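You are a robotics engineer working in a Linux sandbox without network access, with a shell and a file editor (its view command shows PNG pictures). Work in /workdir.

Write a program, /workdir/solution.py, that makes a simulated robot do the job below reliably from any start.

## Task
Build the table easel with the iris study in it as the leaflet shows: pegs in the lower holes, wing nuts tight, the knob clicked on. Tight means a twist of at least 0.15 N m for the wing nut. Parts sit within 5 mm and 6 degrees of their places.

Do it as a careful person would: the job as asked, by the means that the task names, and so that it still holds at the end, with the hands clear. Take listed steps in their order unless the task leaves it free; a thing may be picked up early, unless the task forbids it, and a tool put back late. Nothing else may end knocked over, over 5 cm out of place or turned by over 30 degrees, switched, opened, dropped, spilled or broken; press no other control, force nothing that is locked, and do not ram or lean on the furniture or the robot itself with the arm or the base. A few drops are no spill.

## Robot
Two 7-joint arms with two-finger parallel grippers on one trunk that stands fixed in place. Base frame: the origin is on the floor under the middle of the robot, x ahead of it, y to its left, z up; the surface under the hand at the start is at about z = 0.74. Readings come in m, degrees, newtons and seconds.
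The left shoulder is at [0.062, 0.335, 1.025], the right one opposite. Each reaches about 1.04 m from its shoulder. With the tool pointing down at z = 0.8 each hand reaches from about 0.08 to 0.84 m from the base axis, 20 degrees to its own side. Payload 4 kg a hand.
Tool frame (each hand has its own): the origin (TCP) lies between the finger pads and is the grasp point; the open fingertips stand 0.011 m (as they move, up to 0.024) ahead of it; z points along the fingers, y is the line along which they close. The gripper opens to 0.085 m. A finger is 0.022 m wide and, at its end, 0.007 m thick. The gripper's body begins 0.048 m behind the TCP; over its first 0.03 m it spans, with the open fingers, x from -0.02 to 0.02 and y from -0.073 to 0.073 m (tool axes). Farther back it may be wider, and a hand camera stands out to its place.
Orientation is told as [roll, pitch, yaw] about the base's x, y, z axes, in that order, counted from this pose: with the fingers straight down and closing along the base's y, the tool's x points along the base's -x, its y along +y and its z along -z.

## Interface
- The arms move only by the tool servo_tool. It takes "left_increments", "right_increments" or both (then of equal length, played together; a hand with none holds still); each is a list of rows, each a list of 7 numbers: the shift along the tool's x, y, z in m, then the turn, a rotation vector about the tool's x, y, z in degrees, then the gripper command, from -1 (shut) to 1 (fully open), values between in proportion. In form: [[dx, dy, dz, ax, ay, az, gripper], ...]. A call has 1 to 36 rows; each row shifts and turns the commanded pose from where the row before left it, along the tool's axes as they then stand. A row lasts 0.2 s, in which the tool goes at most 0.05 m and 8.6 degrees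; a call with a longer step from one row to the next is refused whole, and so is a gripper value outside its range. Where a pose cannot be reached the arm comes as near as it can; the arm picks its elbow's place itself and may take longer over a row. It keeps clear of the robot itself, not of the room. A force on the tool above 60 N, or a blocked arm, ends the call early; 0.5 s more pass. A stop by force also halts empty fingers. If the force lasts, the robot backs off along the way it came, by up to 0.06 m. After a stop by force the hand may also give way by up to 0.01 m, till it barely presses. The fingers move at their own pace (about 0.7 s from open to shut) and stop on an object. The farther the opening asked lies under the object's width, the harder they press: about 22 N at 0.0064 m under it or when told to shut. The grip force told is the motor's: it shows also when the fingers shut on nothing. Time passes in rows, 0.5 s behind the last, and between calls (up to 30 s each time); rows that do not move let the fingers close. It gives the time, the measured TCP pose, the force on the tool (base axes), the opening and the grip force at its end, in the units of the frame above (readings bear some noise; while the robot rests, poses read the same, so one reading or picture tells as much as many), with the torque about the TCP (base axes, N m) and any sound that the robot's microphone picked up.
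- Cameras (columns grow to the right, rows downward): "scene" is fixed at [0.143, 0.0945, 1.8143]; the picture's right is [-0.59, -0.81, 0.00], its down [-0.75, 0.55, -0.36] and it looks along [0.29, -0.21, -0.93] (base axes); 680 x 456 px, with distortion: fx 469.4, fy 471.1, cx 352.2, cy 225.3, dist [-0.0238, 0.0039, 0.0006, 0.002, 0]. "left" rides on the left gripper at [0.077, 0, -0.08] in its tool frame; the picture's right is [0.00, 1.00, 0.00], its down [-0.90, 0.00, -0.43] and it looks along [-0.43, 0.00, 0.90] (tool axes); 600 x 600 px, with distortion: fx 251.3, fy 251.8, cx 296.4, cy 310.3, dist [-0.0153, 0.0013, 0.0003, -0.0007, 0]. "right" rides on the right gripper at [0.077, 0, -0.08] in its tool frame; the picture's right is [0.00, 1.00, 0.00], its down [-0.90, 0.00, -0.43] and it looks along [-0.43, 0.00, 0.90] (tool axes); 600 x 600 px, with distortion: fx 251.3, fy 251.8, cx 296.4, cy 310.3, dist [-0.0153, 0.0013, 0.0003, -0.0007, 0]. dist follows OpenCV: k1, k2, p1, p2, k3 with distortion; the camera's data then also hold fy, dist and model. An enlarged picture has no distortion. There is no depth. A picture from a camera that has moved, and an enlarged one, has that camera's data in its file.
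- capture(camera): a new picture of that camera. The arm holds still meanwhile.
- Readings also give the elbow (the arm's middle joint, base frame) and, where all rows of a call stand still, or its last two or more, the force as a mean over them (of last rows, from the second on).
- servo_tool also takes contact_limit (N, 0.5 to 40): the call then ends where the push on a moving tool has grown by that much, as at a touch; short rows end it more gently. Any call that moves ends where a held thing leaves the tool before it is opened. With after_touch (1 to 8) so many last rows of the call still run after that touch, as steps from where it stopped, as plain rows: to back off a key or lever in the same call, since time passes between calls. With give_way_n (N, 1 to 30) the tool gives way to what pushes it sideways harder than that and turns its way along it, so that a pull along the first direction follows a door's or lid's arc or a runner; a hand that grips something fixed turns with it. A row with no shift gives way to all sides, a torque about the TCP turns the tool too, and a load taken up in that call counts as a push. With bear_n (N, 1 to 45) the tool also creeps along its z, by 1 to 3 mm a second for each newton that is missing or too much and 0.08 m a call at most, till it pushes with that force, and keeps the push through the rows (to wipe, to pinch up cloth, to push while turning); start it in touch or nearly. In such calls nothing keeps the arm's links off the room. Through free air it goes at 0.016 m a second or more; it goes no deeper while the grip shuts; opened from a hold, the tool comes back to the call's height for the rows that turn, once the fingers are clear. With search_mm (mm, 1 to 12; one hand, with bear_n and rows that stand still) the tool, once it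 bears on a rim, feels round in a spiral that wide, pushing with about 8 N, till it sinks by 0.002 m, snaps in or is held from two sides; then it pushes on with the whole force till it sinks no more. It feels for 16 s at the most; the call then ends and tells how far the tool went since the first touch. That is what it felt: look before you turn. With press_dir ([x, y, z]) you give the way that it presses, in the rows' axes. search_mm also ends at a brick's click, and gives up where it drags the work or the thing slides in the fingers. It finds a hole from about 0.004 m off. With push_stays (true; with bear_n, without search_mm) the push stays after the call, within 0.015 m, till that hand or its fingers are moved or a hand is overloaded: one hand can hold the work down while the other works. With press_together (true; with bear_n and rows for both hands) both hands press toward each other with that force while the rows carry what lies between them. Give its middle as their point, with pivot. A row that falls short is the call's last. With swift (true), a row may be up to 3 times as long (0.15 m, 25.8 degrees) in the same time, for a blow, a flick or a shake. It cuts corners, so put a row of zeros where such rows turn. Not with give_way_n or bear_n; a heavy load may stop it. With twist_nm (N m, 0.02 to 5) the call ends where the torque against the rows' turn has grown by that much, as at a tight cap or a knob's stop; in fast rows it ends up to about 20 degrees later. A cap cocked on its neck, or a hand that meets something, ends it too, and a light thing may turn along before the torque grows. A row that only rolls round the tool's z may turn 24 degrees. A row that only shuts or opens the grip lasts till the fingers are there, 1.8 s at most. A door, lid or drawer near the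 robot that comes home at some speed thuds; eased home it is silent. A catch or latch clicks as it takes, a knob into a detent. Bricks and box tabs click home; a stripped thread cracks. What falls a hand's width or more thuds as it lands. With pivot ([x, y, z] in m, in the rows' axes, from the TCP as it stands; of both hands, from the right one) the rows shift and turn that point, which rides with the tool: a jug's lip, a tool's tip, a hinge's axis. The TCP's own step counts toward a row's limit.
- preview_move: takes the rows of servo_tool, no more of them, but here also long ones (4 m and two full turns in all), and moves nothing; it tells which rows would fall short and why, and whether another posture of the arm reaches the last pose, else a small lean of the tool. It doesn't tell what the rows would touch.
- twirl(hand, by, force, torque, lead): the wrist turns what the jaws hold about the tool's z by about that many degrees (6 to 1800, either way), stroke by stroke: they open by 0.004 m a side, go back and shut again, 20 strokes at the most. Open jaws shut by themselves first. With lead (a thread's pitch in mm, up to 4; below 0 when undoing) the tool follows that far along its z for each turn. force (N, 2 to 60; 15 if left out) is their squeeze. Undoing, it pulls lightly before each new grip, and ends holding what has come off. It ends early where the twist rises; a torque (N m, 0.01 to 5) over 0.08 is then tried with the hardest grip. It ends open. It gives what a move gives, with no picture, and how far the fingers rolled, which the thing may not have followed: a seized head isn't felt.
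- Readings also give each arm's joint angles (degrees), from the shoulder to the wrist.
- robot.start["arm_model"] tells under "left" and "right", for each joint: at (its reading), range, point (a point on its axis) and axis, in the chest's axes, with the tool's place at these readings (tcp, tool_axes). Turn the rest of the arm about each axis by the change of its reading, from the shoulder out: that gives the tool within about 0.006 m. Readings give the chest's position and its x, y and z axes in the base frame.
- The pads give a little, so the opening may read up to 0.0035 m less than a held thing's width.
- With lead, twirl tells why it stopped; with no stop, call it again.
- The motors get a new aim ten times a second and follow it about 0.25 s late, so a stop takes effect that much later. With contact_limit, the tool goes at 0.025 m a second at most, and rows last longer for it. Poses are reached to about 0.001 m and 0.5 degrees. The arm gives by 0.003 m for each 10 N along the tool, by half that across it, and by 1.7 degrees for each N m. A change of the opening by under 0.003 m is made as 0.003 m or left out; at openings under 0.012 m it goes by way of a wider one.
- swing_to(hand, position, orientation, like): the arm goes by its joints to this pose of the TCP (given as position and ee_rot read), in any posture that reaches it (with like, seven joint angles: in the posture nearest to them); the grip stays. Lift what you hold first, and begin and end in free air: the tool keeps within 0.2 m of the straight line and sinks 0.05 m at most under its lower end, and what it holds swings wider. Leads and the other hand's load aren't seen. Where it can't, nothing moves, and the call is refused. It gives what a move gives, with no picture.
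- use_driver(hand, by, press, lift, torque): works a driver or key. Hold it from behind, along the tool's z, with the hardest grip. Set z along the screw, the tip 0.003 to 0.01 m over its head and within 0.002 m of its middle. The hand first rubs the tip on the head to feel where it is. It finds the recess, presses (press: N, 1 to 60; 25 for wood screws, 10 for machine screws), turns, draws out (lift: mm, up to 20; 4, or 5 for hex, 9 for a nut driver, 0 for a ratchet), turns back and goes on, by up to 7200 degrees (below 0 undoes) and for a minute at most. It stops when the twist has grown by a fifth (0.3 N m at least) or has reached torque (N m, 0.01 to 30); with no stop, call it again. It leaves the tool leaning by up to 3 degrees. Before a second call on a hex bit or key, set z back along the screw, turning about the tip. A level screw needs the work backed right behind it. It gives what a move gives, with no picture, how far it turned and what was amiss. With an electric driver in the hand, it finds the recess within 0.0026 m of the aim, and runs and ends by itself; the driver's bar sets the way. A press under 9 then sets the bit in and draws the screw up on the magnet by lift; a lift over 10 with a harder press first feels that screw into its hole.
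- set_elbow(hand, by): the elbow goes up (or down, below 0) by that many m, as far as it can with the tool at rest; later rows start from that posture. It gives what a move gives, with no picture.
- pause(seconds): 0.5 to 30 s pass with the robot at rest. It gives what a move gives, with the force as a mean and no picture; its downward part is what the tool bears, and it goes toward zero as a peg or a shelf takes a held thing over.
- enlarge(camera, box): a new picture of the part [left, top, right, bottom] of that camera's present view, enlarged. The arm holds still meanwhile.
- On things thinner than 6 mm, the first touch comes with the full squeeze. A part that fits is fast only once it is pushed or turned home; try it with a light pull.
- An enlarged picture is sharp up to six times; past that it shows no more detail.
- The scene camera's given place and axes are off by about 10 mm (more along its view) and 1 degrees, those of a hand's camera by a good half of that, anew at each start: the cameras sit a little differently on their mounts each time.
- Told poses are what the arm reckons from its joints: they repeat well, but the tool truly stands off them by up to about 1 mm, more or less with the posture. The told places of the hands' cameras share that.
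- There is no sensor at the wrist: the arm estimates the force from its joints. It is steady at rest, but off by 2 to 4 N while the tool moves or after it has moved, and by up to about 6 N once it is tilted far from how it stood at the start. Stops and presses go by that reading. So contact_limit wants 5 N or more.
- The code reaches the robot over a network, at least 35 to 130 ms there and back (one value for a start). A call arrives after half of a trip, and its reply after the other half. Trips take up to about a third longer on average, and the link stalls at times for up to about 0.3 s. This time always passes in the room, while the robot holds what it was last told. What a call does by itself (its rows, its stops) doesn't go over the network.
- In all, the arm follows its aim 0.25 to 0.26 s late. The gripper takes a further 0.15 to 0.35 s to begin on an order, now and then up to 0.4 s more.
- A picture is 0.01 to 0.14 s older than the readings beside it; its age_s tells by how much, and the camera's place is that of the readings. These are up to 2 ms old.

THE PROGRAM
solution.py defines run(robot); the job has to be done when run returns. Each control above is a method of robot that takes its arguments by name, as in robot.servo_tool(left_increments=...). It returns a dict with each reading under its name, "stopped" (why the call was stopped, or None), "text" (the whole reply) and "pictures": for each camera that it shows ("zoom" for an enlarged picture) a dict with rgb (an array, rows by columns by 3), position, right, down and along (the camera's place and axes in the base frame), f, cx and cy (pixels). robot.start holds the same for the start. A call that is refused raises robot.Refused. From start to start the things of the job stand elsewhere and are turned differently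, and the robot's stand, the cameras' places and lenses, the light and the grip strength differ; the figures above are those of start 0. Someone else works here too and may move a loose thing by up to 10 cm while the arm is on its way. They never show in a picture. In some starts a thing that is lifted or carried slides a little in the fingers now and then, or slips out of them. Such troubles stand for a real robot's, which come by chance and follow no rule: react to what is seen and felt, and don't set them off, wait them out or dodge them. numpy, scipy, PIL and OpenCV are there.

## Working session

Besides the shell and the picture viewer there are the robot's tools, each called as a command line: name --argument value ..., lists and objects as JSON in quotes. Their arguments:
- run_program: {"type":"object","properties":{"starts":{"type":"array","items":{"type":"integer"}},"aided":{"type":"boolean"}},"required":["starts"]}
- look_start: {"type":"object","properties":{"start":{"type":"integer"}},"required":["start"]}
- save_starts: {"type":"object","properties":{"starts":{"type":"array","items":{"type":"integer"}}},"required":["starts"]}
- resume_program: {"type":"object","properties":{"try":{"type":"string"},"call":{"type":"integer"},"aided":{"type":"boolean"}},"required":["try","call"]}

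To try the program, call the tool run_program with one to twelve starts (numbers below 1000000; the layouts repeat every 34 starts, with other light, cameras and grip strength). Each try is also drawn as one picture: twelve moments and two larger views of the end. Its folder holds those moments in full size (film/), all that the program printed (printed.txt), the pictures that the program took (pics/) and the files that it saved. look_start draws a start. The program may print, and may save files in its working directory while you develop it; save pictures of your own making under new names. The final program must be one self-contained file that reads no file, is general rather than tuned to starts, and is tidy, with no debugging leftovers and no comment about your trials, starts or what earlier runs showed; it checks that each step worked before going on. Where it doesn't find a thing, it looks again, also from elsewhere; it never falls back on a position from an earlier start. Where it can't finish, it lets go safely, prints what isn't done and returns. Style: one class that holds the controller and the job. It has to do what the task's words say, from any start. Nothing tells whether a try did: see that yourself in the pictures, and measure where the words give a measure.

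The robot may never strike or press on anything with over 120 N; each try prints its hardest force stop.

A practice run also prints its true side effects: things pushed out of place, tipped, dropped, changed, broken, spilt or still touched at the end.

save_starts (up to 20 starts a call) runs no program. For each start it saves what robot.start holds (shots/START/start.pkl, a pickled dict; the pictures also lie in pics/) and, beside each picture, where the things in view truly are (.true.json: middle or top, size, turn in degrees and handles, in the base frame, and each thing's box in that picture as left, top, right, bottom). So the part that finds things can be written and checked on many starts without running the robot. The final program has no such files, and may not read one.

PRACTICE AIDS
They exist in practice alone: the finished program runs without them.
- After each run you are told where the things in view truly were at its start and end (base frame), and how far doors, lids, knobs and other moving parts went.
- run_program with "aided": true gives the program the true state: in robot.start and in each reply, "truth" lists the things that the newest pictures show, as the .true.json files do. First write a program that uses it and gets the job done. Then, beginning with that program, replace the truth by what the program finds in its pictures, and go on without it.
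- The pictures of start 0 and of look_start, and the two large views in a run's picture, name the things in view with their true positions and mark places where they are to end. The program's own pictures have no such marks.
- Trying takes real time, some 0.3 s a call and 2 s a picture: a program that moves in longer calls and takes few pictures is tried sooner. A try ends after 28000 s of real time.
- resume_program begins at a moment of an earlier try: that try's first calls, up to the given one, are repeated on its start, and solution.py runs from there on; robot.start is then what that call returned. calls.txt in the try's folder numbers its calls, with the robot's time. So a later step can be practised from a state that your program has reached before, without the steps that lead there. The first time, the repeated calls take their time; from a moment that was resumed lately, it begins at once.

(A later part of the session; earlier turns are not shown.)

```bash
cd /workdir; cat src/a_geom.py src/b_arm.py
```

```text
"""Builds the table easel with the iris study in it, step by step as the leaflet shows.

Every part is known by its shape. The shapes are fitted to the pictures to tell where the
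parts lie, how they sit in the fingers and where they have to go. Poses are 4 x 4 matrices,
lengths are in metres (in the drawings of the parts in millimetres), angles in degrees.
"""
import itertools
from types import SimpleNamespace as Record

import cv2
import numpy as np
from scipy import ndimage
from scipy.spatial.transform import Rotation

MM = 0.001
UP = np.array([0.0, 0.0, 1.0])


# ---------------------------------------------------------------- poses

def unit(v):
    v = np.asarray(v, float)
    return v / np.maximum(np.linalg.norm(v, axis=-1, keepdims=True), 1e-12)


def frame(rotation=None, position=(0, 0, 0)):
    pose = np.eye(4)
    if rotation is not None:
        pose[:3, :3] = rotation
    pose[:3, 3] = position
    return pose


def shift(x=0.0, y=0.0, z=0.0):
    return frame(None, (x, y, z))


def turn(axis, angle):
    axis = np.eye(3)['xyz'.index(axis)] if isinstance(axis, str) else unit(axis)
    return frame(cv2.Rodrigues(axis * np.radians(angle))[0])


def nudge(six):
    """The pose of a small shift and a rotation vector (radians)."""
    return frame(cv2.Rodrigues(np.asarray(six[3:], float))[0], six[:3])


def inverse(pose):
    return frame(pose[:3, :3].T, -pose[:3, :3].T @ pose[:3, 3])


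def rigid(pose):
    """The pose, rid of rounding errors."""
    return frame(Rotation.from_matrix(pose[:3, :3]).as_matrix(), pose[:3, 3])


def apply(pose, points):
    return np.asarray(points, float) @ pose[:3, :3].T + pose[:3, 3]


def rotation_vector(rotation):
    return Rotation.from_matrix(rotation).as_rotvec()


def apart(a, b):
    """Distance and angle between two poses."""
    return (float(np.linalg.norm(a[:3, 3] - b[:3, 3])),
            float(np.degrees(np.linalg.norm(rotation_vector(a[:3, :3].T @ b[:3, :3])))))


def between(a, b, share):
    spin = rotation_vector(a[:3, :3].T @ b[:3, :3]) * share
    return frame(a[:3, :3] @ cv2.Rodrigues(spin)[0], a[:3, 3] + share * (b[:3, 3] - a[:3, 3]))


def moved(pose, offset):
    return frame(pose[:3, :3], pose[:3, 3] + offset)


def about(point, motion):
    """The motion, carried out about a point."""
    return shift(*point) @ motion @ shift(*(-np.asarray(point)))


def heading(v):
    return float(np.degrees(np.arctan2(v[1], v[0])))


FINGERS_DOWN = np.diag([-1.0, 1.0, -1.0])


def pose_from_reading(position, angles):
    return frame(Rotation.from_euler('xyz', angles, degrees=True).as_matrix() @ FINGERS_DOWN, position)


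def angles_of(pose):
    m = pose[:3, :3] @ FINGERS_DOWN
    pitch = np.arctan2(-m[2, 0], np.hypot(m[0, 0], m[1, 0]))
    if np.hypot(m[0, 0], m[1, 0]) < 1e-6:
        return np.degrees([0.0, pitch, np.arctan2(-m[0, 1], m[1, 1])]).tolist()
    return np.degrees([np.arctan2(m[2, 1], m[2, 2]), pitch, np.arctan2(m[1, 0], m[0, 0])]).tolist()


# ---------------------------------------------------------------- shapes

def block(x, y, z):
    """A box by its extents in mm; a single number is a width about the middle."""
    return np.array([(-e / 2, e / 2) if np.isscalar(e) else e for e in (x, y, z)], float) * MM


def carve(blocks, cuts):
    """The solid boxes and the edges (start, end, two face normals, convex) of blocks less cuts."""
    grid = [np.unique(np.round([b[a] for b in (*blocks, *cuts)], 9)) for a in range(3)]
    middles = np.stack(np.meshgrid(*[(g[1:] + g[:-1]) / 2 for g in grid], indexing='ij'), -1)
    filled = np.zeros(middles.shape[:3], bool)
    for group, value in ((blocks, True), (cuts, False)):
        for b in group:
            filled[((middles > b[:, 0]) & (middles < b[:, 1])).all(-1)] = value
    edges = []
    for a in range(3):
        b, c = (a + 1) % 3, (a + 2) % 3
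        cells = np.pad(filled.transpose(a, b, c), ((0, 0), (1, 1), (1, 1)))
        for j, k in itertools.product(range(len(grid[b])), range(len(grid[c]))):
            at = 0
            for quad, run in itertools.groupby(tuple(q.ravel()) for q in cells[:, j:j + 2, k:k + 2]):
                length = len(list(run))
                if sum(quad) % 2:
                    convex = sum(quad) == 1
                    odd = np.array(divmod(quad.index(convex), 2)) * 2 - 1
                    ends = np.zeros((2, 3))
                    ends[:, a], ends[:, b], ends[:, c] = grid[a][[at, at + length]], grid[b][j], grid[c][k]
                    sign = -1 if convex else 1
                    edges.append((*ends, sign * odd[0] * np.eye(3)[b], sign * odd[1] * np.eye(3)[c], convex))
                at += length
    solids, left = [], filled.copy()
    while left.any():
        low = np.argwhere(left)[0]
        high = low + 1
        for a, grow in itertools.product((2, 1, 0), (1, -1)):
            while True:
                trial = np.array([low, high])
                trial[int(grow > 0), a] += grow
                if trial.min() < 0 or trial[1, a] > filled.shape[a] or not filled[tuple(map(slice, *trial))].all():
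                    break
                low, high = trial
        left[tuple(map(slice, low, high))] = False
        solids.append([(grid[a][low[a]], grid[a][high[a]]) for a in range(3)])
    return [np.array(s) for s in solids], edges


def ring(centre, axis, radius, cap, hole=False, convex=True, sides=32):
    """The edges of a circle (mm) about an axis; cap tells which way its flat face looks."""
    e = np.roll(np.eye(3), -axis, 0)
    angles = np.arange(2 * sides + 1) * np.pi / sides
    out = np.cos(angles)[:, None] * e[1] + np.sin(angles)[:, None] * e[2]
    points = (np.array(centre) + out * radius / np.cos(np.pi / sides)) * MM
    return [(points[i], points[i + 2], cap * e[0], out[i + 1] * (-1 if hole else 1), convex)
            for i in range(0, 2 * sides, 2)]


def plate(outline, thickness):
    """The edges of a counter-clockwise outline in the x-z plane (mm) that is so thick along y."""
    edges = []
    for (x0, z0), (x1, z1) in zip(outline, outline[1:]):
        out = unit([z1 - z0, 0, x0 - x1])
        for side in (-1, 1):
            y = side * thickness / 2
            edges.append((np.array([x0, y, z0]) * MM, np.array([x1, y, z1]) * MM, np.array([0, side, 0]), out, True))
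    return edges


def shape(blocks=(), cuts=(), rods=(), lines=(), extra=(), fillet=0.0):
    """A shape of carved blocks, upright rods (x, y, from z, to z, radius), more edges and more boxes."""
    solids, edges = carve(blocks, cuts) if blocks else ([], [])
    radii = [fillet * MM * e[4] for e in edges] + [0.0] * len(lines)
    edges = edges + list(lines)
    rods = np.array(rods, float).reshape(-1, 5) * MM
    around = [np.array([(x - r, x + r), (y - r, y + r), (z0, z1)]) for x, y, z0, z1, r in rods]
    inside = [b.mean(1, keepdims=True) + (b - b.mean(1, keepdims=True)) * [[0.72], [0.72], [1]] for b in around]
    hull = np.array([*blocks, *around, *extra])
    start, end, first, second, convex = (np.array([e[i] for e in edges]) for i in range(5))
    bounds = np.stack([hull[:, :, 0].min(0), hull[:, :, 1].max(0)], 1)
    return Record(start=start, end=end, first=first.astype(float), second=second.astype(float), convex=convex,
                  radius=np.array(radii), rods=rods, solids=np.array(solids + inside), hull=hull,
                  bounds=bounds, middle=bounds.mean(1))


def corners(box):
    return np.array(list(itertools.product(*box)))


# ---------------------------------------------------------------- the arms

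def spins(axis, angles):
    """Rotation matrices about y or z, for an array of angles in radians."""
    c, s, zero, one = np.cos(angles), np.sin(angles), np.zeros_like(angles), np.ones_like(angles)
    rows = (c, zero, s, zero, one, zero, -s, zero, c) if axis == 'y' else (c, -s, zero, s, c, zero, zero, zero, one)
    return np.stack(rows, -1).reshape(np.shape(angles) + (3, 3))


def make_arm(model, chest):
    """The arm's measures when it stands straight up, its joints turning about z and y by turns."""
    back, points, axes = np.eye(4), [], []
    for at, point, axis in zip(model['at'], model['point'], model['axis']):
        points.append(apply(back, point))
        axes.append(back[:3, :3] @ axis)
        back = about(points[-1], turn(axes[-1], -at)) @ back
    tool = back @ frame(np.array(model['tool_axes']).T, model['tcp'])
    tool[:3, :3] = np.round(tool[:3, :3])
    return Record(shoulder=chest + (points[0][0], points[0][1], points[1][2]), range=np.array(model['range'], float),
                  signs=np.sign([a[2 - i % 2] for i, a in enumerate(axes)]), tool=tool[:3, :3],
                  offsets=(points[2][1] - points[0][1], points[4][1] - points[2][1]),
                  lengths=(points[3][2] - points[1][2], points[5][2] - points[3][2], tool[2, 3] - points[5][2]))


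def forward(arm, joints):
    """Tool poses, elbows and wrists for an array of joint angles."""
    q = np.radians(np.asarray(joints, float) * arm.signs)
    upper = spins('z', q[..., 0]) @ spins('y', q[..., 1])
    rolled = upper @ spins('z', q[..., 2])
    fore = rolled @ spins('y', q[..., 3])
    hand = fore @ spins('z', q[..., 4]) @ spins('y', q[..., 5]) @ spins('z', q[..., 6])
    elbow = arm.shoulder + upper @ (0, arm.offsets[0], arm.lengths[0])
    wrist = elbow + rolled[..., 1] * arm.offsets[1] + fore[..., 2] * arm.lengths[1]
    pose = np.zeros(q.shape[:-1] + (4, 4))
    pose[..., :3, :3], pose[..., :3, 3], pose[..., 3, 3] = hand @ arm.tool, wrist + hand[..., 2] * arm.lengths[2], 1
    return pose, elbow, wrist


ARM_ROLLS = np.arange(-120.0, 121.0, 20.0)


def postures(arm, poses, rolls=ARM_ROLLS):
    """Joint angles [pose, posture, joint] for each roll of the upper arm and both ways of the wrist; NaN if none."""
    (a, b), (upper, fore, hand) = arm.offsets, arm.lengths
    to = (poses[:, :3, 3] - poses[:, :3, 2] * hand - arm.shoulder)[:, None]
    q3 = np.radians(rolls * arm.signs[2])[None] + np.zeros((len(poses), 1))
    c3, s3 = np.cos(q3), np.sin(q3)
    with np.errstate(invalid='ignore'):
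        rest = (to ** 2).sum(2) - a * a - b * b - upper ** 2 - fore ** 2 - 2 * a * b * c3
        q4 = np.arctan2(a * s3, upper) + arm.signs[3] * np.arccos(rest / (2 * fore * np.hypot(upper, a * s3)))
        x, y = fore * np.sin(q4) * c3 - b * s3, a + fore * np.sin(q4) * s3 + b * c3
        z = upper + fore * np.cos(q4)
        q2 = np.arccos(to[..., 2] / np.hypot(x, z)) - np.arctan2(x, z)
    q1 = np.arctan2(to[..., 1], to[..., 0]) - np.arctan2(y, np.cos(q2) * x + np.sin(q2) * z)
    base = spins('z', q1) @ spins('y', q2) @ spins('z', q3) @ spins('y', q4)
    m = base.swapaxes(-1, -2) @ (poses[:, None, :3, :3] @ arm.tool.T)
    q5, q7 = np.arctan2(m[..., 1, 2], m[..., 0, 2]), np.arctan2(m[..., 2, 1], -m[..., 2, 0])
    q6 = np.arccos(np.clip(m[..., 2, 2], -1, 1))
    q = np.concatenate([np.stack([q1, q2, q3, q4, q5, q6, q7], -1),
                        np.stack([q1, q2, q3, q4, q5 + np.pi, -q6, q7 + np.pi], -1)], 1)
    return (np.degrees(q) * arm.signs + 180) % 360 - 180


def strain(arm, joints):
    """What a posture costs: little with the elbow up and the joints far from their ends, infinite beyond them."""
    q = np.nan_to_num(joints)
    room = np.minimum(q - arm.range[:, 0], arm.range[:, 1] - q)
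    swing, lift = (np.radians(q[..., i] * arm.signs[i]) for i in (0, 1))
    inward = -arm.lengths[0] * np.sin(lift) * np.sin(swing) * np.sign(arm.shoulder[1])
    cost = ((np.maximum(25 - room, 0) / 20) ** 2).sum(-1) + (np.maximum(35 - q[..., 3], 0) / 20) ** 2
    cost += (np.maximum(25 - np.abs(q[..., 5]), 0) / 15) ** 2 + (np.maximum(15 - np.abs(q[..., 1]), 0) / 15) ** 2
    cost += (q[..., 2] / 110) ** 2 + 0.3 * (q[..., 5] < 0) + (np.maximum(inward - 0.22, 0) / 0.1) ** 2
    cost += (np.maximum(0.08 - arm.lengths[0] * np.cos(lift), 0) / 0.1) ** 2
    usable = np.isfinite(joints).all(-1) & (room > 4).all(-1) & (q[..., 3] > 12) & (np.abs(q[..., 0]) < 130)
    return np.where(usable, cost, np.inf)


def track(arm, joints, poses):
    """The joint angles along the poses when the joints move as little as they can; None where they can't follow."""
    path = []
    for pose in poses:
        for _ in range(8):
            tools = forward(arm, joints + np.vstack([np.zeros(7), 0.01 * np.eye(7)]))[0]
            tools = np.concatenate([tools, pose[None]])
            spin = tools[1:, :3, :3] @ tools[0, :3, :3].T
            change = np.hstack([tools[1:, :3, 3] - tools[0, :3, 3],
                                0.15 * (spin[:, [2, 0, 1], [1, 2, 0]] - spin[:, [1, 2, 0], [2, 0, 1]])])
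            if np.linalg.norm(change[7]) < 0.001:
                break
            slope = change[:7].T / 0.01
            joints = joints + slope.T @ np.linalg.solve(slope @ slope.T + 2e-8 * np.eye(6), change[7])
        else:
            return None
        if (joints < arm.range[:, 0] + 2).any() or (joints > arm.range[:, 1] - 2).any():
            return None
        path.append(joints)


def straight(start, end, pace=0.04, spin=7.5):
    """Poses on the straight way from one pose to another, so many metres and degrees apart at the most."""
    distance, angle = apart(start, end)
    count = int(max(np.ceil(distance / pace - 1e-6), np.ceil(angle / spin - 1e-6), 1))
    return [between(start, end, (i + 1) / count) for i in range(count)]


def by_joints(arm, start, end):
    """Joint angles on the straight way between two postures, so close that the tool takes one row for each."""
    tools = forward(arm, np.linspace(start, end, 41))[0]
    cosines = (np.einsum('nij,nij->n', tools[1:, :3, :3], tools[:-1, :3, :3]) - 1) / 2
    rows = np.maximum(np.linalg.norm(np.diff(tools[:, :3, 3], axis=0), axis=1) / 0.045,
                      np.degrees(np.arccos(np.clip(cosines, -1, 1))) / 8)
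    rows = np.cumsum(np.append(0, np.maximum(rows, np.abs(end - start).max() / 40 / 12) + 1e-6))
    shares = np.interp(np.linspace(0, rows[-1], int(rows[-1]) + 2)[1:], rows, np.linspace(0, 1, 41))
    return start + shares[:, None] * (end - start)


# ---------------------------------------------------------------- keeping clear

def fingertip(opening):
    """How far the fingertips stand ahead of the TCP."""
    return 0.0243 - 0.057 + np.sqrt(0.057 ** 2 - (opening / 2 - 0.005) ** 2)


def hand_boxes(opening, wider=0.0):
    """The hand in its tool frame: the pads, the fingers' backs, knuckles and links, the body, camera and wrist.

    The fingers' boxes also hold them when they are opened so much wider.
    """
    inner, outer = opening / 2 / MM, (opening + wider) / 2 / MM
    tip, root = fingertip(opening) / MM, fingertip(opening + wider) / MM - 38
    finger = [(22, (inner, outer + 7), (root, tip)), (17, (inner + 7, outer + 14), (root, tip - 6)),
              (40, (inner + 1, outer + 34), (root - 20, tip - 38)),
              (40, (min(inner + 1, 20), 71 + outer / 7), (-93, -39))]
    return np.array([block(x, sorted((side * y[0], side * y[1])), z) for x, y, z in finger for side in (-1, 1)]
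                    + [block(46, 88, (-104, -45)), block(82, 82, (-255, -98)), block((-59, -30), 40, (-126, -80)),
                       block((60, 105), 40, (-122, -76)), block((35, 70), 18, (-132, -98)),
                       block((30, 83), 96, (-177, -133)), block(110, 110, (-365, -255))])


def placed(boxes, poses):
    """Boxes at each of the poses as [pose, box, 5, 3]: three axes, the middle and the half sizes."""
    poses = np.reshape(poses, (-1, 4, 4))
    out = np.empty((len(poses), boxes.shape[-3], 5, 3))
    out[:, :, :3] = poses[:, None, :3, :3].swapaxes(-1, -2)
    out[:, :, 3] = boxes.mean(-1) @ poses[:, :3, :3].swapaxes(-1, -2) + poses[:, None, :3, 3]
    out[:, :, 4] = (boxes[..., 1] - boxes[..., 0]) / 2
    return out


def as_blockers(boxes, slack):
    """Placed boxes as things that block a view: each with its extents, its pose and how much smaller it counts."""
    return [(np.stack([-box[4], box[4]], 1)[None], frame(box[:3].T, box[3]), slack) for box in boxes]


def link_boxes(arm, joints):
    """Boxes round the upper arm and the forearm, for each posture."""
    _, elbow, wrist = forward(arm, np.reshape(joints, (-1, 7)))
    ends = [np.broadcast_to(arm.shoulder, elbow.shape), elbow, wrist]
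    out = np.empty((len(elbow), 2, 5, 3))
    for i, radius in enumerate((0.06, 0.052)):
        along = unit(ends[i + 1] - ends[i])
        side = unit(np.cross(along, (0.01, 0.02, 1.0)))
        out[:, i, 0], out[:, i, 1], out[:, i, 2] = side, np.cross(along, side), along
        out[:, i, 3], out[:, i, 4] = (ends[i] + ends[i + 1]) / 2 + 0.02 * along, radius
        out[:, i, 4, 2] = np.linalg.norm(ends[i + 1] - ends[i], axis=1) / 2 + 0.03
    return out


def clearance(movers, fixed, far=0.05):
    """For each set of moving boxes, a lower bound of its distance to the fixed boxes; below 0 where they overlap."""
    least = np.full(len(movers), far)
    if not len(fixed) or not len(movers):
        return least
    radius = np.linalg.norm(movers[..., 4, :], axis=-1)
    local = (movers[..., 3, :].reshape(-1, 3) @ fixed[:, :3].reshape(-1, 3).T).reshape(radius.shape + (-1, 3))
    outside = np.maximum(np.abs(local - np.einsum('nij,nj->ni', fixed[:, :3], fixed[:, 3])) - fixed[:, 4], 0)
    k, m, n = np.nonzero((outside ** 2).sum(-1) < (radius[..., None] + far) ** 2)
    a, b = movers[k, m], fixed[n]
    axes = np.concatenate([a[:, :3], b[:, :3], np.cross(a[:, :3, None], b[:, None, :3]).reshape(-1, 9, 3)], 1)
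    length = np.linalg.norm(axes, axis=2)
    gap = np.abs(axes @ (a[:, 3] - b[:, 3])[..., None])
    for box in (a, b):
        gap = gap - np.abs(axes @ box[:, :3].swapaxes(1, 2)) @ box[:, 4, :, None]
    np.minimum.at(least, k, np.where(length > 1e-3, gap[..., 0] / np.maximum(length, 1e-3), -1).max(1, initial=-1))
    return least


def lowest(movers):
    """The height of the lowest corner of each set of boxes."""
    return (movers[..., 3, 2] - (np.abs(movers[..., :3, 2]) * movers[..., 4, :]).sum(-1)).min(-1)
```

```bash
cd /workdir; cat src/c_vision.py src/d_parts.py
```

```text
# ---------------------------------------------------------------- pictures

def make_view(picture, camera):
    """A picture without distortion, with its camera's told pose."""
    image = picture['rgb']
    f, centre = float(picture['f']), np.array([picture['cx'], picture['cy']], float)
    if picture.get('dist') is not None:
        lens = np.array([[f, 0, centre[0]], [0, picture.get('fy', f), centre[1]], [0, 0, 1]])
        ideal = np.array([[f, 0, centre[0]], [0, f, centre[1]], [0, 0, 1]])
        image = cv2.undistort(image, lens, np.asarray(picture['dist'], float), None, ideal)
    axes = np.stack([picture['right'], picture['down'], picture['along']], 1)
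    told = frame(Rotation.from_matrix(axes).as_matrix(), picture['position'])
    return Record(camera=camera, image=image, f=f, centre=centre, told=told, pose=told,
                  size=np.array(image.shape[1::-1]), blockers=[], maps={})


def pixels(view, seen):
    """Pixels of points that are given in the camera's frame."""
    return view.centre + view.f * seen[..., :2] / np.maximum(seen[..., 2:], 1e-3)


def project(view, points):
    return pixels(view, apply(inverse(view.pose), points))


def on_plane(view, uv, height):
    uv = np.asarray(uv, float)
    rays = np.concatenate([(uv - view.centre) / view.f, np.ones(uv.shape[:-1] + (1,))], -1) @ view.pose[:3, :3].T
    return view.pose[:3, 3] + rays * ((height - view.pose[2, 3]) / np.minimum(rays[..., 2:], -1e-6))


def hidden(points, eye, boxes, slack):
    """Whether any of the boxes, made smaller by slack, lies between each point and the eye."""
    if not len(boxes) or not len(points):
        return np.zeros(len(points), bool)
    way = eye - points
    way = np.where(np.abs(way) < 1e-9, 1e-9, way)[:, None]
    a = (boxes[:, :, 0] + slack - points[:, None]) / way
    b = (boxes[:, :, 1] - slack - points[:, None]) / way
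    enter, leave = np.minimum(a, b).max(2), np.maximum(a, b).min(2)
    return ((enter < leave) & (leave > 0) & (enter < 1)).any(1)


def edge_table(form, eye):
    """The shape's edges and the outlines of its rods as seen from the eye, fillets allowed for."""
    start, end, first, second = form.start, form.end, form.first, form.second
    sight = unit(eye - (start + end) / 2)
    a, b = (first * sight).sum(1), (second * sight).sum(1)
    facing = np.where(form.convex, np.maximum(a, b) > 0.03, np.minimum(a, b) > 0.03)
    outline = form.convex & (np.minimum(a, b) <= 0)
    out = unit(np.cross(end - start, sight))
    out *= np.sign((out * (first + second)).sum(1))[:, None]
    offset = form.radius[:, None] * (np.where(outline[:, None], out, unit(first + second)) - first - second)
    start, end = start + offset, end + offset
    for x, y, z0, z1, radius in form.rods:
        to = (eye - (x, y, 0)) * (1, 1, 0)
        near = min(radius / max(np.linalg.norm(to), 1e-6), 1.0)
        for side in (-1, 1):
            normal = near * unit(to) + side * np.sqrt(1 - near ** 2) * np.cross(UP, unit(to))
            start = np.vstack([start, (x, y, z0) + radius * normal])
            end = np.vstack([end, (x, y, z1) + radius * normal])
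            facing, outline, out = np.append(facing, near < 0.5), np.append(outline, True), np.vstack([out, normal])
    return start, end, facing, outline, out


def edge_samples(view, form, pose, others=(), gap=7.0):
    """Points on the edges of a shape that the view shows; others are (boxes, pose, slack) in the way."""
    to_camera = inverse(view.pose) @ pose
    eye = inverse(to_camera)[:3, 3]
    start, end, facing, outline, out = edge_table(form, eye)
    depth = np.maximum(np.minimum(apply(to_camera, start)[:, 2], apply(to_camera, end)[:, 2]), 0.05)
    across = np.linalg.norm(np.cross(end - start, unit(eye - (start + end) / 2)), axis=1)
    spread = np.cumsum(np.minimum(view.f * across / depth / gap, 150) * facing)
    count = np.diff(np.floor(spread + 0.5), prepend=0).astype(int)
    edge = np.repeat(np.arange(len(start)), count)
    share = (np.arange(len(edge)) - np.repeat(np.cumsum(count) - count, count) + 0.5) / np.maximum(count[edge], 1)
    points = start[edge] + share[:, None] * (end - start)[edge]
    seen = apply(to_camera, points)
    uv = pixels(view, seen)
    keep = (seen[:, 2] > 0.02) & (uv > 4).all(1) & (uv < view.size - 5).all(1)
    keep[keep] = ~hidden(points[keep] + 0.0015 * unit(eye - points[keep]), eye, form.solids,
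                         0.0001 + 0.4 * form.radius.max())
    for boxes, place, slack in (*others, *view.blockers):
        into = inverse(place) @ pose
        keep[keep] = ~hidden(apply(into, points[keep]), apply(into, eye), boxes, slack)
    edge, points, uv = edge[keep], points[keep], uv[keep]
    along = unit(pixels(view, apply(to_camera, points + 1e-4 * unit(end - start)[edge])) - uv)
    normal = along[:, ::-1] * (1, -1)
    normal *= np.where(((pixels(view, apply(to_camera, points + 1e-4 * out[edge])) - uv) * normal).sum(1) < 0,
                       -1, 1)[:, None]
    return Record(points=points, uv=uv, normal=normal, edge=edge, share=share[keep], outline=outline[edge])


def slopes(view):
    """The picture's gradients along its columns and rows, with the dark tones stretched."""
    if not hasattr(view, 'slopes'):
        image = cv2.GaussianBlur(view.image.astype(np.float32), (0, 0), 0.7)
        image = 255 * ((image + 12) / 267) ** 0.75
        view.slopes = [cv2.Scharr(image, cv2.CV_32F, *d, scale=1 / 32) for d in ((1, 0), (0, 1))]
    return view.slopes


def edge_profiles(view, samples, reach):
    """How strong an edge the picture shows at each step across each sample."""
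    steps = np.arange(-reach - 1, reach + 2)
    along = samples.normal[:, ::-1] * (-1, 1)
    total = np.zeros((2, len(along), len(steps), 3), np.float32)
    for side in (-1.5, 0, 1.5):
        at = ((samples.uv + side * along)[:, None] + steps[:, None] * samples.normal[:, None]).astype(np.float32)
        for k, slope in enumerate(slopes(view)):
            total[k] += cv2.remap(slope, at[..., 0], at[..., 1], cv2.INTER_LINEAR) / 3
    across, lengthwise = (np.linalg.norm(total[0] * d[:, None, :1] + total[1] * d[:, None, 1:], axis=2)
                          for d in (samples.normal, along))
    return steps, across, lengthwise


def edge_matches(view, samples, reach, keep=3):
    """For each sample the offsets and strengths of the best picture edges within reach pixels."""
    steps, across, lengthwise = edge_profiles(view, samples, reach)
    before, here, after = across[:, :-2], across[:, 1:-1], across[:, 2:]
    peak = (here > before) & (here >= after) & (here > 2.5) & (here > 2 * lengthwise[:, 1:-1])
    offset = steps[1:-1] + 0.5 * (before - after) / np.minimum(before - 2 * here + after, -1e-6) * peak
    strength = peak * here / (here + 8)
    best = np.argsort(-strength * np.exp(-0.5 * (offset / reach) ** 2), 1)[:, :keep]
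    return np.take_along_axis(offset, best, 1), np.take_along_axis(strength, best, 1)


def fit(arrange, spread, reaches, others, start=None):
    """Fits numbers with the given spreads (or covariance), so that the shapes' edges lie on the pictures' edges.

    arrange(numbers) lists (key, view, camera pose, shape, pose). reaches are the search widths,
    in pixels, of the rounds. The result holds the numbers, their uncertainty and, for each
    listed sight, the number of samples and the share of them that found an edge.
    """
    spread = np.linalg.cholesky(spread) if np.ndim(spread) == 2 else np.diag(spread)
    numbers = np.zeros(len(spread)) if start is None else np.linalg.solve(spread, start)
    information, support = np.eye(len(spread)), []

    def in_camera(x):
        return [inverse(camera) @ pose for _, _, camera, _, pose in arrange(spread @ x)]

    for reach in reaches:
        sights, now = arrange(spread @ numbers), in_camera(numbers)
        probes = [in_camera(numbers + 1e-3 * e) for e in np.eye(len(spread))]
        rows, offsets, strengths, weights, owners = [], [], [], [], []
        for i, (key, view, camera, form, pose) in enumerate(sights):
            view.pose = camera
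            samples = edge_samples(view, form, pose, others(key, view))
            if len(samples.uv) < 6:
                continue
            row = np.zeros((len(samples.uv), len(spread)))
            for k, probe in enumerate(probes):
                if np.abs(probe[i] - now[i]).max() > 1e-13:
                    row[:, k] = ((pixels(view, apply(probe[i], samples.points)) - samples.uv)
                                 * samples.normal).sum(1) / 1e-3
            offset, strength = edge_matches(view, samples, int(np.ceil(reach)))
            rows.append(row)
            offsets.append(offset)
            strengths.append(strength)
            weights.append(1 / (1 + np.bincount(samples.edge)[samples.edge] / 8))
            owners.append(np.full(len(row), i))
        if not rows:
            support = [(0, 0.0)] * len(sights)
            break
        rows, offsets, strengths, weights, owners = map(np.concatenate, (rows, offsets, strengths, weights, owners))
        step = np.zeros(len(spread))
        for width in np.maximum(reach * np.array([0.6, 0.45, 0.35, 0.25, 0.2, 0.2]), 0.7):
            miss = offsets - (rows @ step)[:, None]
            belief = strengths / (1 + (miss / width) ** 2) ** 2
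            pick = belief.argmax(1)[:, None]
            weight = weights * np.take_along_axis(belief, pick, 1)[:, 0] / width ** 2
            information = rows.T @ (rows * weight[:, None]) + np.eye(len(spread))
            step = np.linalg.solve(information, rows.T @ (weight * np.take_along_axis(offsets, pick, 1)[:, 0]) - numbers)
        numbers = numbers + step
        found = ((np.abs(offsets - (rows @ step)[:, None]) < 1.5) & (strengths > 0)).any(1)
        support = [(int((owners == i).sum()), float(found[owners == i].mean()) if (owners == i).any() else 0.0)
                   for i in range(len(sights))]
    cover = spread @ np.linalg.inv(information) @ spread.T
    count = sum(n for n, _ in support)
    return Record(numbers=spread @ numbers, cover=cover, error=np.sqrt(np.diag(cover)), support=support, count=count,
                  share=sum(n * s for n, s in support) / max(count, 1))


# ---------------------------------------------------------------- the parts

def pair(make):
    """What make gives for the left and for the right side, in one list."""
    return [thing for side in (-1, 1) for thing in make(side)]


def bores(radius, height):
    return pair(lambda s: ring((70 * s, 0, 0), 2, radius, -1, True) + ring((70 * s, 0, height), 2, radius, 1, True))


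def slot(floor=-1):
    return block(25, 11, (floor, 60))


def kind(form, tone, rests, grips, turns=1, heavy=False):
    """A kind of part.

    rests names the axes that may point up as it lies loose, the usual one first. grips lists the
    closing axis and the block between the pads, with 'round' where they touch it along a line only.
    Turned about its z by a turns-th of a circle, it is the same.
    """
    ups = {'z': np.eye(4), '-z': turn('x', 180), 'y': turn('x', 90), '-y': turn('x', -90),
           'x': turn('y', -90), '-x': turn('y', 90)}
    lying = []
    for name in rests.split():
        outline = apply(ups[name], corners(form.bounds))
        lying.append(shift(*-outline.mean(0)[:2], -outline[:, 2].min()) @ ups[name])
    return Record(form=form, tone=tone, rests=lying, grips=grips, heavy=heavy, grasps=None,
                  small=np.ptp(form.bounds, axis=1).max() < 0.04,
                  alike=np.array([turn('z', 360 * i / turns) for i in range(turns)]))


WING = [(6.5, 1.65), (11.9, 4.1), (16.8, 12.9), (15.9, 17.8), (11.3, 17.8), (6.2, 10.1)]
KINDS = {
    'sole': kind(shape([block(210, 50, (0, 28))],
                       [slot(8)] + pair(lambda s: [block((70 * s - 15.5, 70 * s + 15.5), 60, (12, 40))])),
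                 'dark', 'z -z y', [('y', block(100, 50, (0, 28))), ('z', block(100, 50, (0, 28)))], 2, heavy=True),
    'foot': kind(shape([block(30, (-85, 75), (0, 20)), block(30, 72, (0, 52))],
                       [block(40, 51, (-1, 12)), block(19, 19, (-1, 60))], [(0, -66, 20, 32.5, 4)],
                       ring((0, -66, 33.5), 2, 3.3, 1) + ring((0, -66, 20), 2, 4, 1, convex=False), fillet=0.6),
                 'light', 'z x -x -z', [('x', block(30, 72, (12, 52))), ('y', block(30, 72, (20, 52)))]),
    'upright': kind(shape([block(18, 18, (0, 178))], [], [(0, 0, 178, 201, 3)],
                          pair(lambda s: ring((0, 9 * s, 58), 1, 4.4, s, True) + ring((0, 9 * s, 86), 1, 4.4, s, True))
                          + ring((0, 0, 201), 2, 2, 1), fillet=0.3),
                    'light', '-y x', [('x', block(18, 18, (0, 178))), ('y', block(18, 18, (0, 178)))], 2),
    'peg': kind(shape(rods=[(0, 0, 0, 19, 7), (0, 0, -16, 0, 4)], extra=[block(4, 4, (-17, 20))],
                      lines=ring((0, 0, 0), 2, 7, -1) + ring((0, 0, 20), 2, 6, 1) + ring((0, 0, -17), 2, 3, -1)),
                'dark', 'y -z', [('x', block(14, 14, (0, 19)), 'round')], 12),
    'trough': kind(shape([block(176, 34, (0, 16))], [block(116, 24, (5, 30))], lines=bores(4.6, 16), fillet=0.3),
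                   'light', 'z -z y', [('y', block(176, 34, (0, 16))), ('z', block(176, 34, (0, 16)))], 2),
    'ledge': kind(shape([block(190, (-40, 18), (0, 16))], [slot(), block(108, (-28, -14.4), (5, 30))]
                        + pair(lambda s: [block((70 * s - 9.5, 70 * s + 9.5), 19, 60)]), fillet=0.3),
                  'light', 'z -z y -y', [('y', block(190, (-40, 18), (0, 16))), ('z', block(190, (-40, 18), (0, 16)))]),
    'rail': kind(shape([block(176, 28.5, (0, 12))], [slot()], lines=bores(3.87, 12), fillet=0.3),
                 'light', 'z y', [('y', block(176, 28.5, (0, 12))), ('z', block(176, 28.5, (0, 12)))], 2),
    'nut': kind(shape(rods=[(0, 0, 0, 9.15, 6.5)],
                      extra=pair(lambda s: [block(sorted((6.5 * s, 12.8 * s)), 2.5, (3, 12)),
                                            block(sorted((10.2 * s, 16.9 * s)), 2.5, (9, 17.8))]),
                      lines=ring((0, 0, 0), 2, 6.5, -1) + ring((0, 0, 9.15), 2, 6.5, 1)
                      + pair(lambda s: plate([(s * x, z) for x, z in WING][::s], 2.5))),
                'brass', 'y z', [], 2),
    'mast': kind(shape([block(24, 10, (0, 248))], [], [(0, 0, 248, 257, 3)], ring((0, 0, 257), 2, 2.5, 1), fillet=0.7),
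                 'light', 'x y', [('y', block(24, 10, (0, 248))), ('x', block(24, 10, (0, 248)))], 2),
    'study': kind(shape([block(100, 12, (0, 147))], fillet=0.3),
                  'paper', 'z -y y x -x', [('y', block(100, 12, (121, 147)))]),
    'clamp': kind(shape([block(52, (-35, 12), (0, 18))], [block(25.5, 11.5, 60), block(60, (-28.6, -13.5), (-1, 5))],
                        fillet=0.7),
                  'light', 'z -z y -y x -x', [('x', block(52, (-35, 12), (0, 18))), ('y', block(52, (-35, 12), (0, 18))),
                                              ('z', block(52, (-35, 12), (0, 18)))]),
    'knob': kind(shape(rods=[(0, 0, 0, 13, 11)], extra=[block(8, 8, (0, 16))],
                       lines=ring((0, 0, 0), 2, 11, -1) + ring((0, 0, 13), 2, 11, 1)),
                 'dark', 'z -z y', [('x', block(22, 22, (0, 13)), 'round')], 12),
}
FINGER_ROOM = 0.007


def block_pinches(sort):
    """Yields the pinches of a part's grips: the pose of the fingertips' middle, the width and the cost."""
    for name, box, *touch in sort.grips:
        closing = 'xyz'.index(name)
        short, long = sorted({0, 1, 2} - {closing}, key=lambda a: box[a, 1] - box[a, 0])
        if touch:
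            short, long = 1 - closing, 2
        size = box[:, 1] - box[:, 0]
        spots = np.tile(box.mean(1), (int(size[long] / 0.002) + 1, 1 if touch else int(size[short] / 0.002) + 1, 1))
        spots[..., long] += np.linspace(-0.48, 0.48, spots.shape[0])[:, None] * size[long]
        spots[..., short] += 0 if touch else np.linspace(-0.45, 0.45, spots.shape[1]) * size[short]
        spots = spots.reshape(-1, 3)
        full = min(len(spots), 11 if touch else 110)
        pace, brim = np.clip(size[long] / 8, 0.0015, 0.012), 0.002 if touch else 0.0
        for angle in np.radians(np.arange(0, 360, 15)):
            z = np.cos(angle) * np.eye(3)[long] + np.sin(angle) * np.eye(3)[short]
            rotation = np.stack([np.cross(np.eye(3)[closing], z), np.eye(3)[closing], z], 1)
            depths = [np.sign(z[short]) * (size[short] / 2 - spare - 0.011 * abs(z[long]))
                      for spare in (0.0022, 0.006, 0.013, 0.022)] if abs(z[short]) > 0.01 else [0.0]
            for depth, along in itertools.product(depths, np.arange(-size[long] / 2 - 0.006, size[long] / 2 + 0.01, pace)):
                tip = box.mean(1) + depth * np.eye(3)[short] + along * np.eye(3)[long]
                seen = (spots - tip) @ rotation
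                held = spots[(np.abs(seen[:, 0]) < 0.011 - brim) & (seen[:, 2] < -brim) & (seen[:, 2] > -0.034)]
                if len(held) >= max(0.45 * min(full, 60), 3):
                    lever = np.linalg.norm(np.delete(held.mean(0) - sort.form.middle, closing))
                    yield (frame(rotation, tip), size[closing],
                           2 * (1 - min(len(held) / full, 1)) + (lever / (0.012 if sort.heavy else 0.09)) ** 2)


def nut_pinches():
    """Yields the pinches of a wing nut: its boss from above, and its wing tips with the pads near the table."""
    yield frame(FINGERS_DOWN, (0, 0, 0.0027)), 0.013, 0.0
    for slant, corner, cost in ((0, 23.9, 0.0),):
        z = -np.array([0, np.cos(np.radians(slant)), np.sin(np.radians(slant))])
        x = np.cross((1, 0, 0), z)
        pinch = frame(np.stack([x, (1, 0, 0), z], 1), np.array([0, -5.6, corner]) * MM + 0.011 * x)
        yield pinch, 0.034, cost
        yield turn('z', 180) @ pinch, 0.034, cost


def grasps_of(sort):
    """All the ways to pinch a kind of part: tool poses in its frame, widths, the hand's boxes and costs."""
    if sort.grasps is not None:
        return sort.grasps
    found = [(pinch @ shift(0, 0, -fingertip(width)) @ turn('z', flip), width, cost)
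             for pinch, width, cost in (block_pinches(sort) if sort.grips else nut_pinches()) for flip in (0, 180)]
    tools, widths, costs = map(np.array, zip(*found))
    boxes = np.array([hand_boxes(w, FINGER_ROOM) for w in np.unique(widths)])[np.unique(widths, return_inverse=True)[1]]
    fine = (costs < 4) & (clearance(placed(boxes, tools), placed(sort.form.hull, np.eye(4))[0], 0.001) > -0.0003)
    fine = np.nonzero(fine)[0][np.argsort(costs[fine], kind='stable')]
    copies = sort.alike[:max(len(sort.alike) // 2, 1)]
    index = np.repeat(fine, len(copies))
    sort.grasps = Record(tool=(copies @ tools[fine, None]).reshape(-1, 4, 4), width=widths[index],
                         boxes=boxes[index], cost=costs[index])
    return sort.grasps


def step(name, seat, mates, leads, sights=(), stands=np.eye(4)):
    """A step of the leaflet, in the sole's frame and in mm.

    mates are the earlier steps whose parts take this one, each with the point where it enters. leads
    are the offsets that the part passes, counted back from its seat; sights its points that have to be seen.
    """
    return Record(name=name, seat=shift(*np.array(seat) * MM) @ stands, leads=np.array(leads) * MM,
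                  mates=[(number, np.array(point) * MM) for number, point in mates], sights=np.array(sights) * MM)


SIDES = ((0, -70), (1, 70))
LEAFLET = (
    [step('sole', (0, 0, 0), [], [(0, 0, 30)])]
    + [step('foot', (x, 0, 0), [(0, (x, 0, 28))], [(0, 0, 22), (0, 0, 36)]) for _, x in SIDES]
    + [step('upright', (x, 0, 12), [(1 + i, (x, 0, 52))], [(0, 0, 46)], [(0, 0, 0), (0, 0, -20)]) for i, x in SIDES]
    + [step('peg', (x, -9, 70), [(3 + i, (x, -9, 70))], [(0, -23, 0), (0, -45, 0)], [(0, 0, -25)], turn('x', 90))
       for i, x in SIDES]
    + [step('trough', (0, -66, 20), [(1 + i, (x, -66, 33)) for i, x in SIDES], [(0, 0, 19), (0, -15, 45)]),
       step('ledge', (0, 0, 77), [(3 + i, (x, 0, 190)) for i, x in SIDES], [(0, 0, 142)]),
       step('rail', (0, 0, 190), [(3 + i, (x, 0, 213)) for i, x in SIDES], [(0, 0, 29)])]
    + [step('nut', (x, 0, 210), [(3 + i, (x, 0, 213))], [(0, 0, 10), (0, 0, 35)]) for i, x in SIDES]
    + [step('mast', (0, 0, 8), [(9, (0, 0, 202))], [(0, 0, 200)], [(0, 0, 0), (0, 0, -20)]),
       step('study', (0, -21.2, 82), [(8, (0, -21.2, 93))], [(0, 0, 17), (0, -40, 25)]),
       step('clamp', (0, 0, 224), [(12, (0, 0, 256))], [(0, 0, 47)]),
       step('knob', (0, 0, 256), [(12, (0, 0, 265))], [(0, 0, 15)])])
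```

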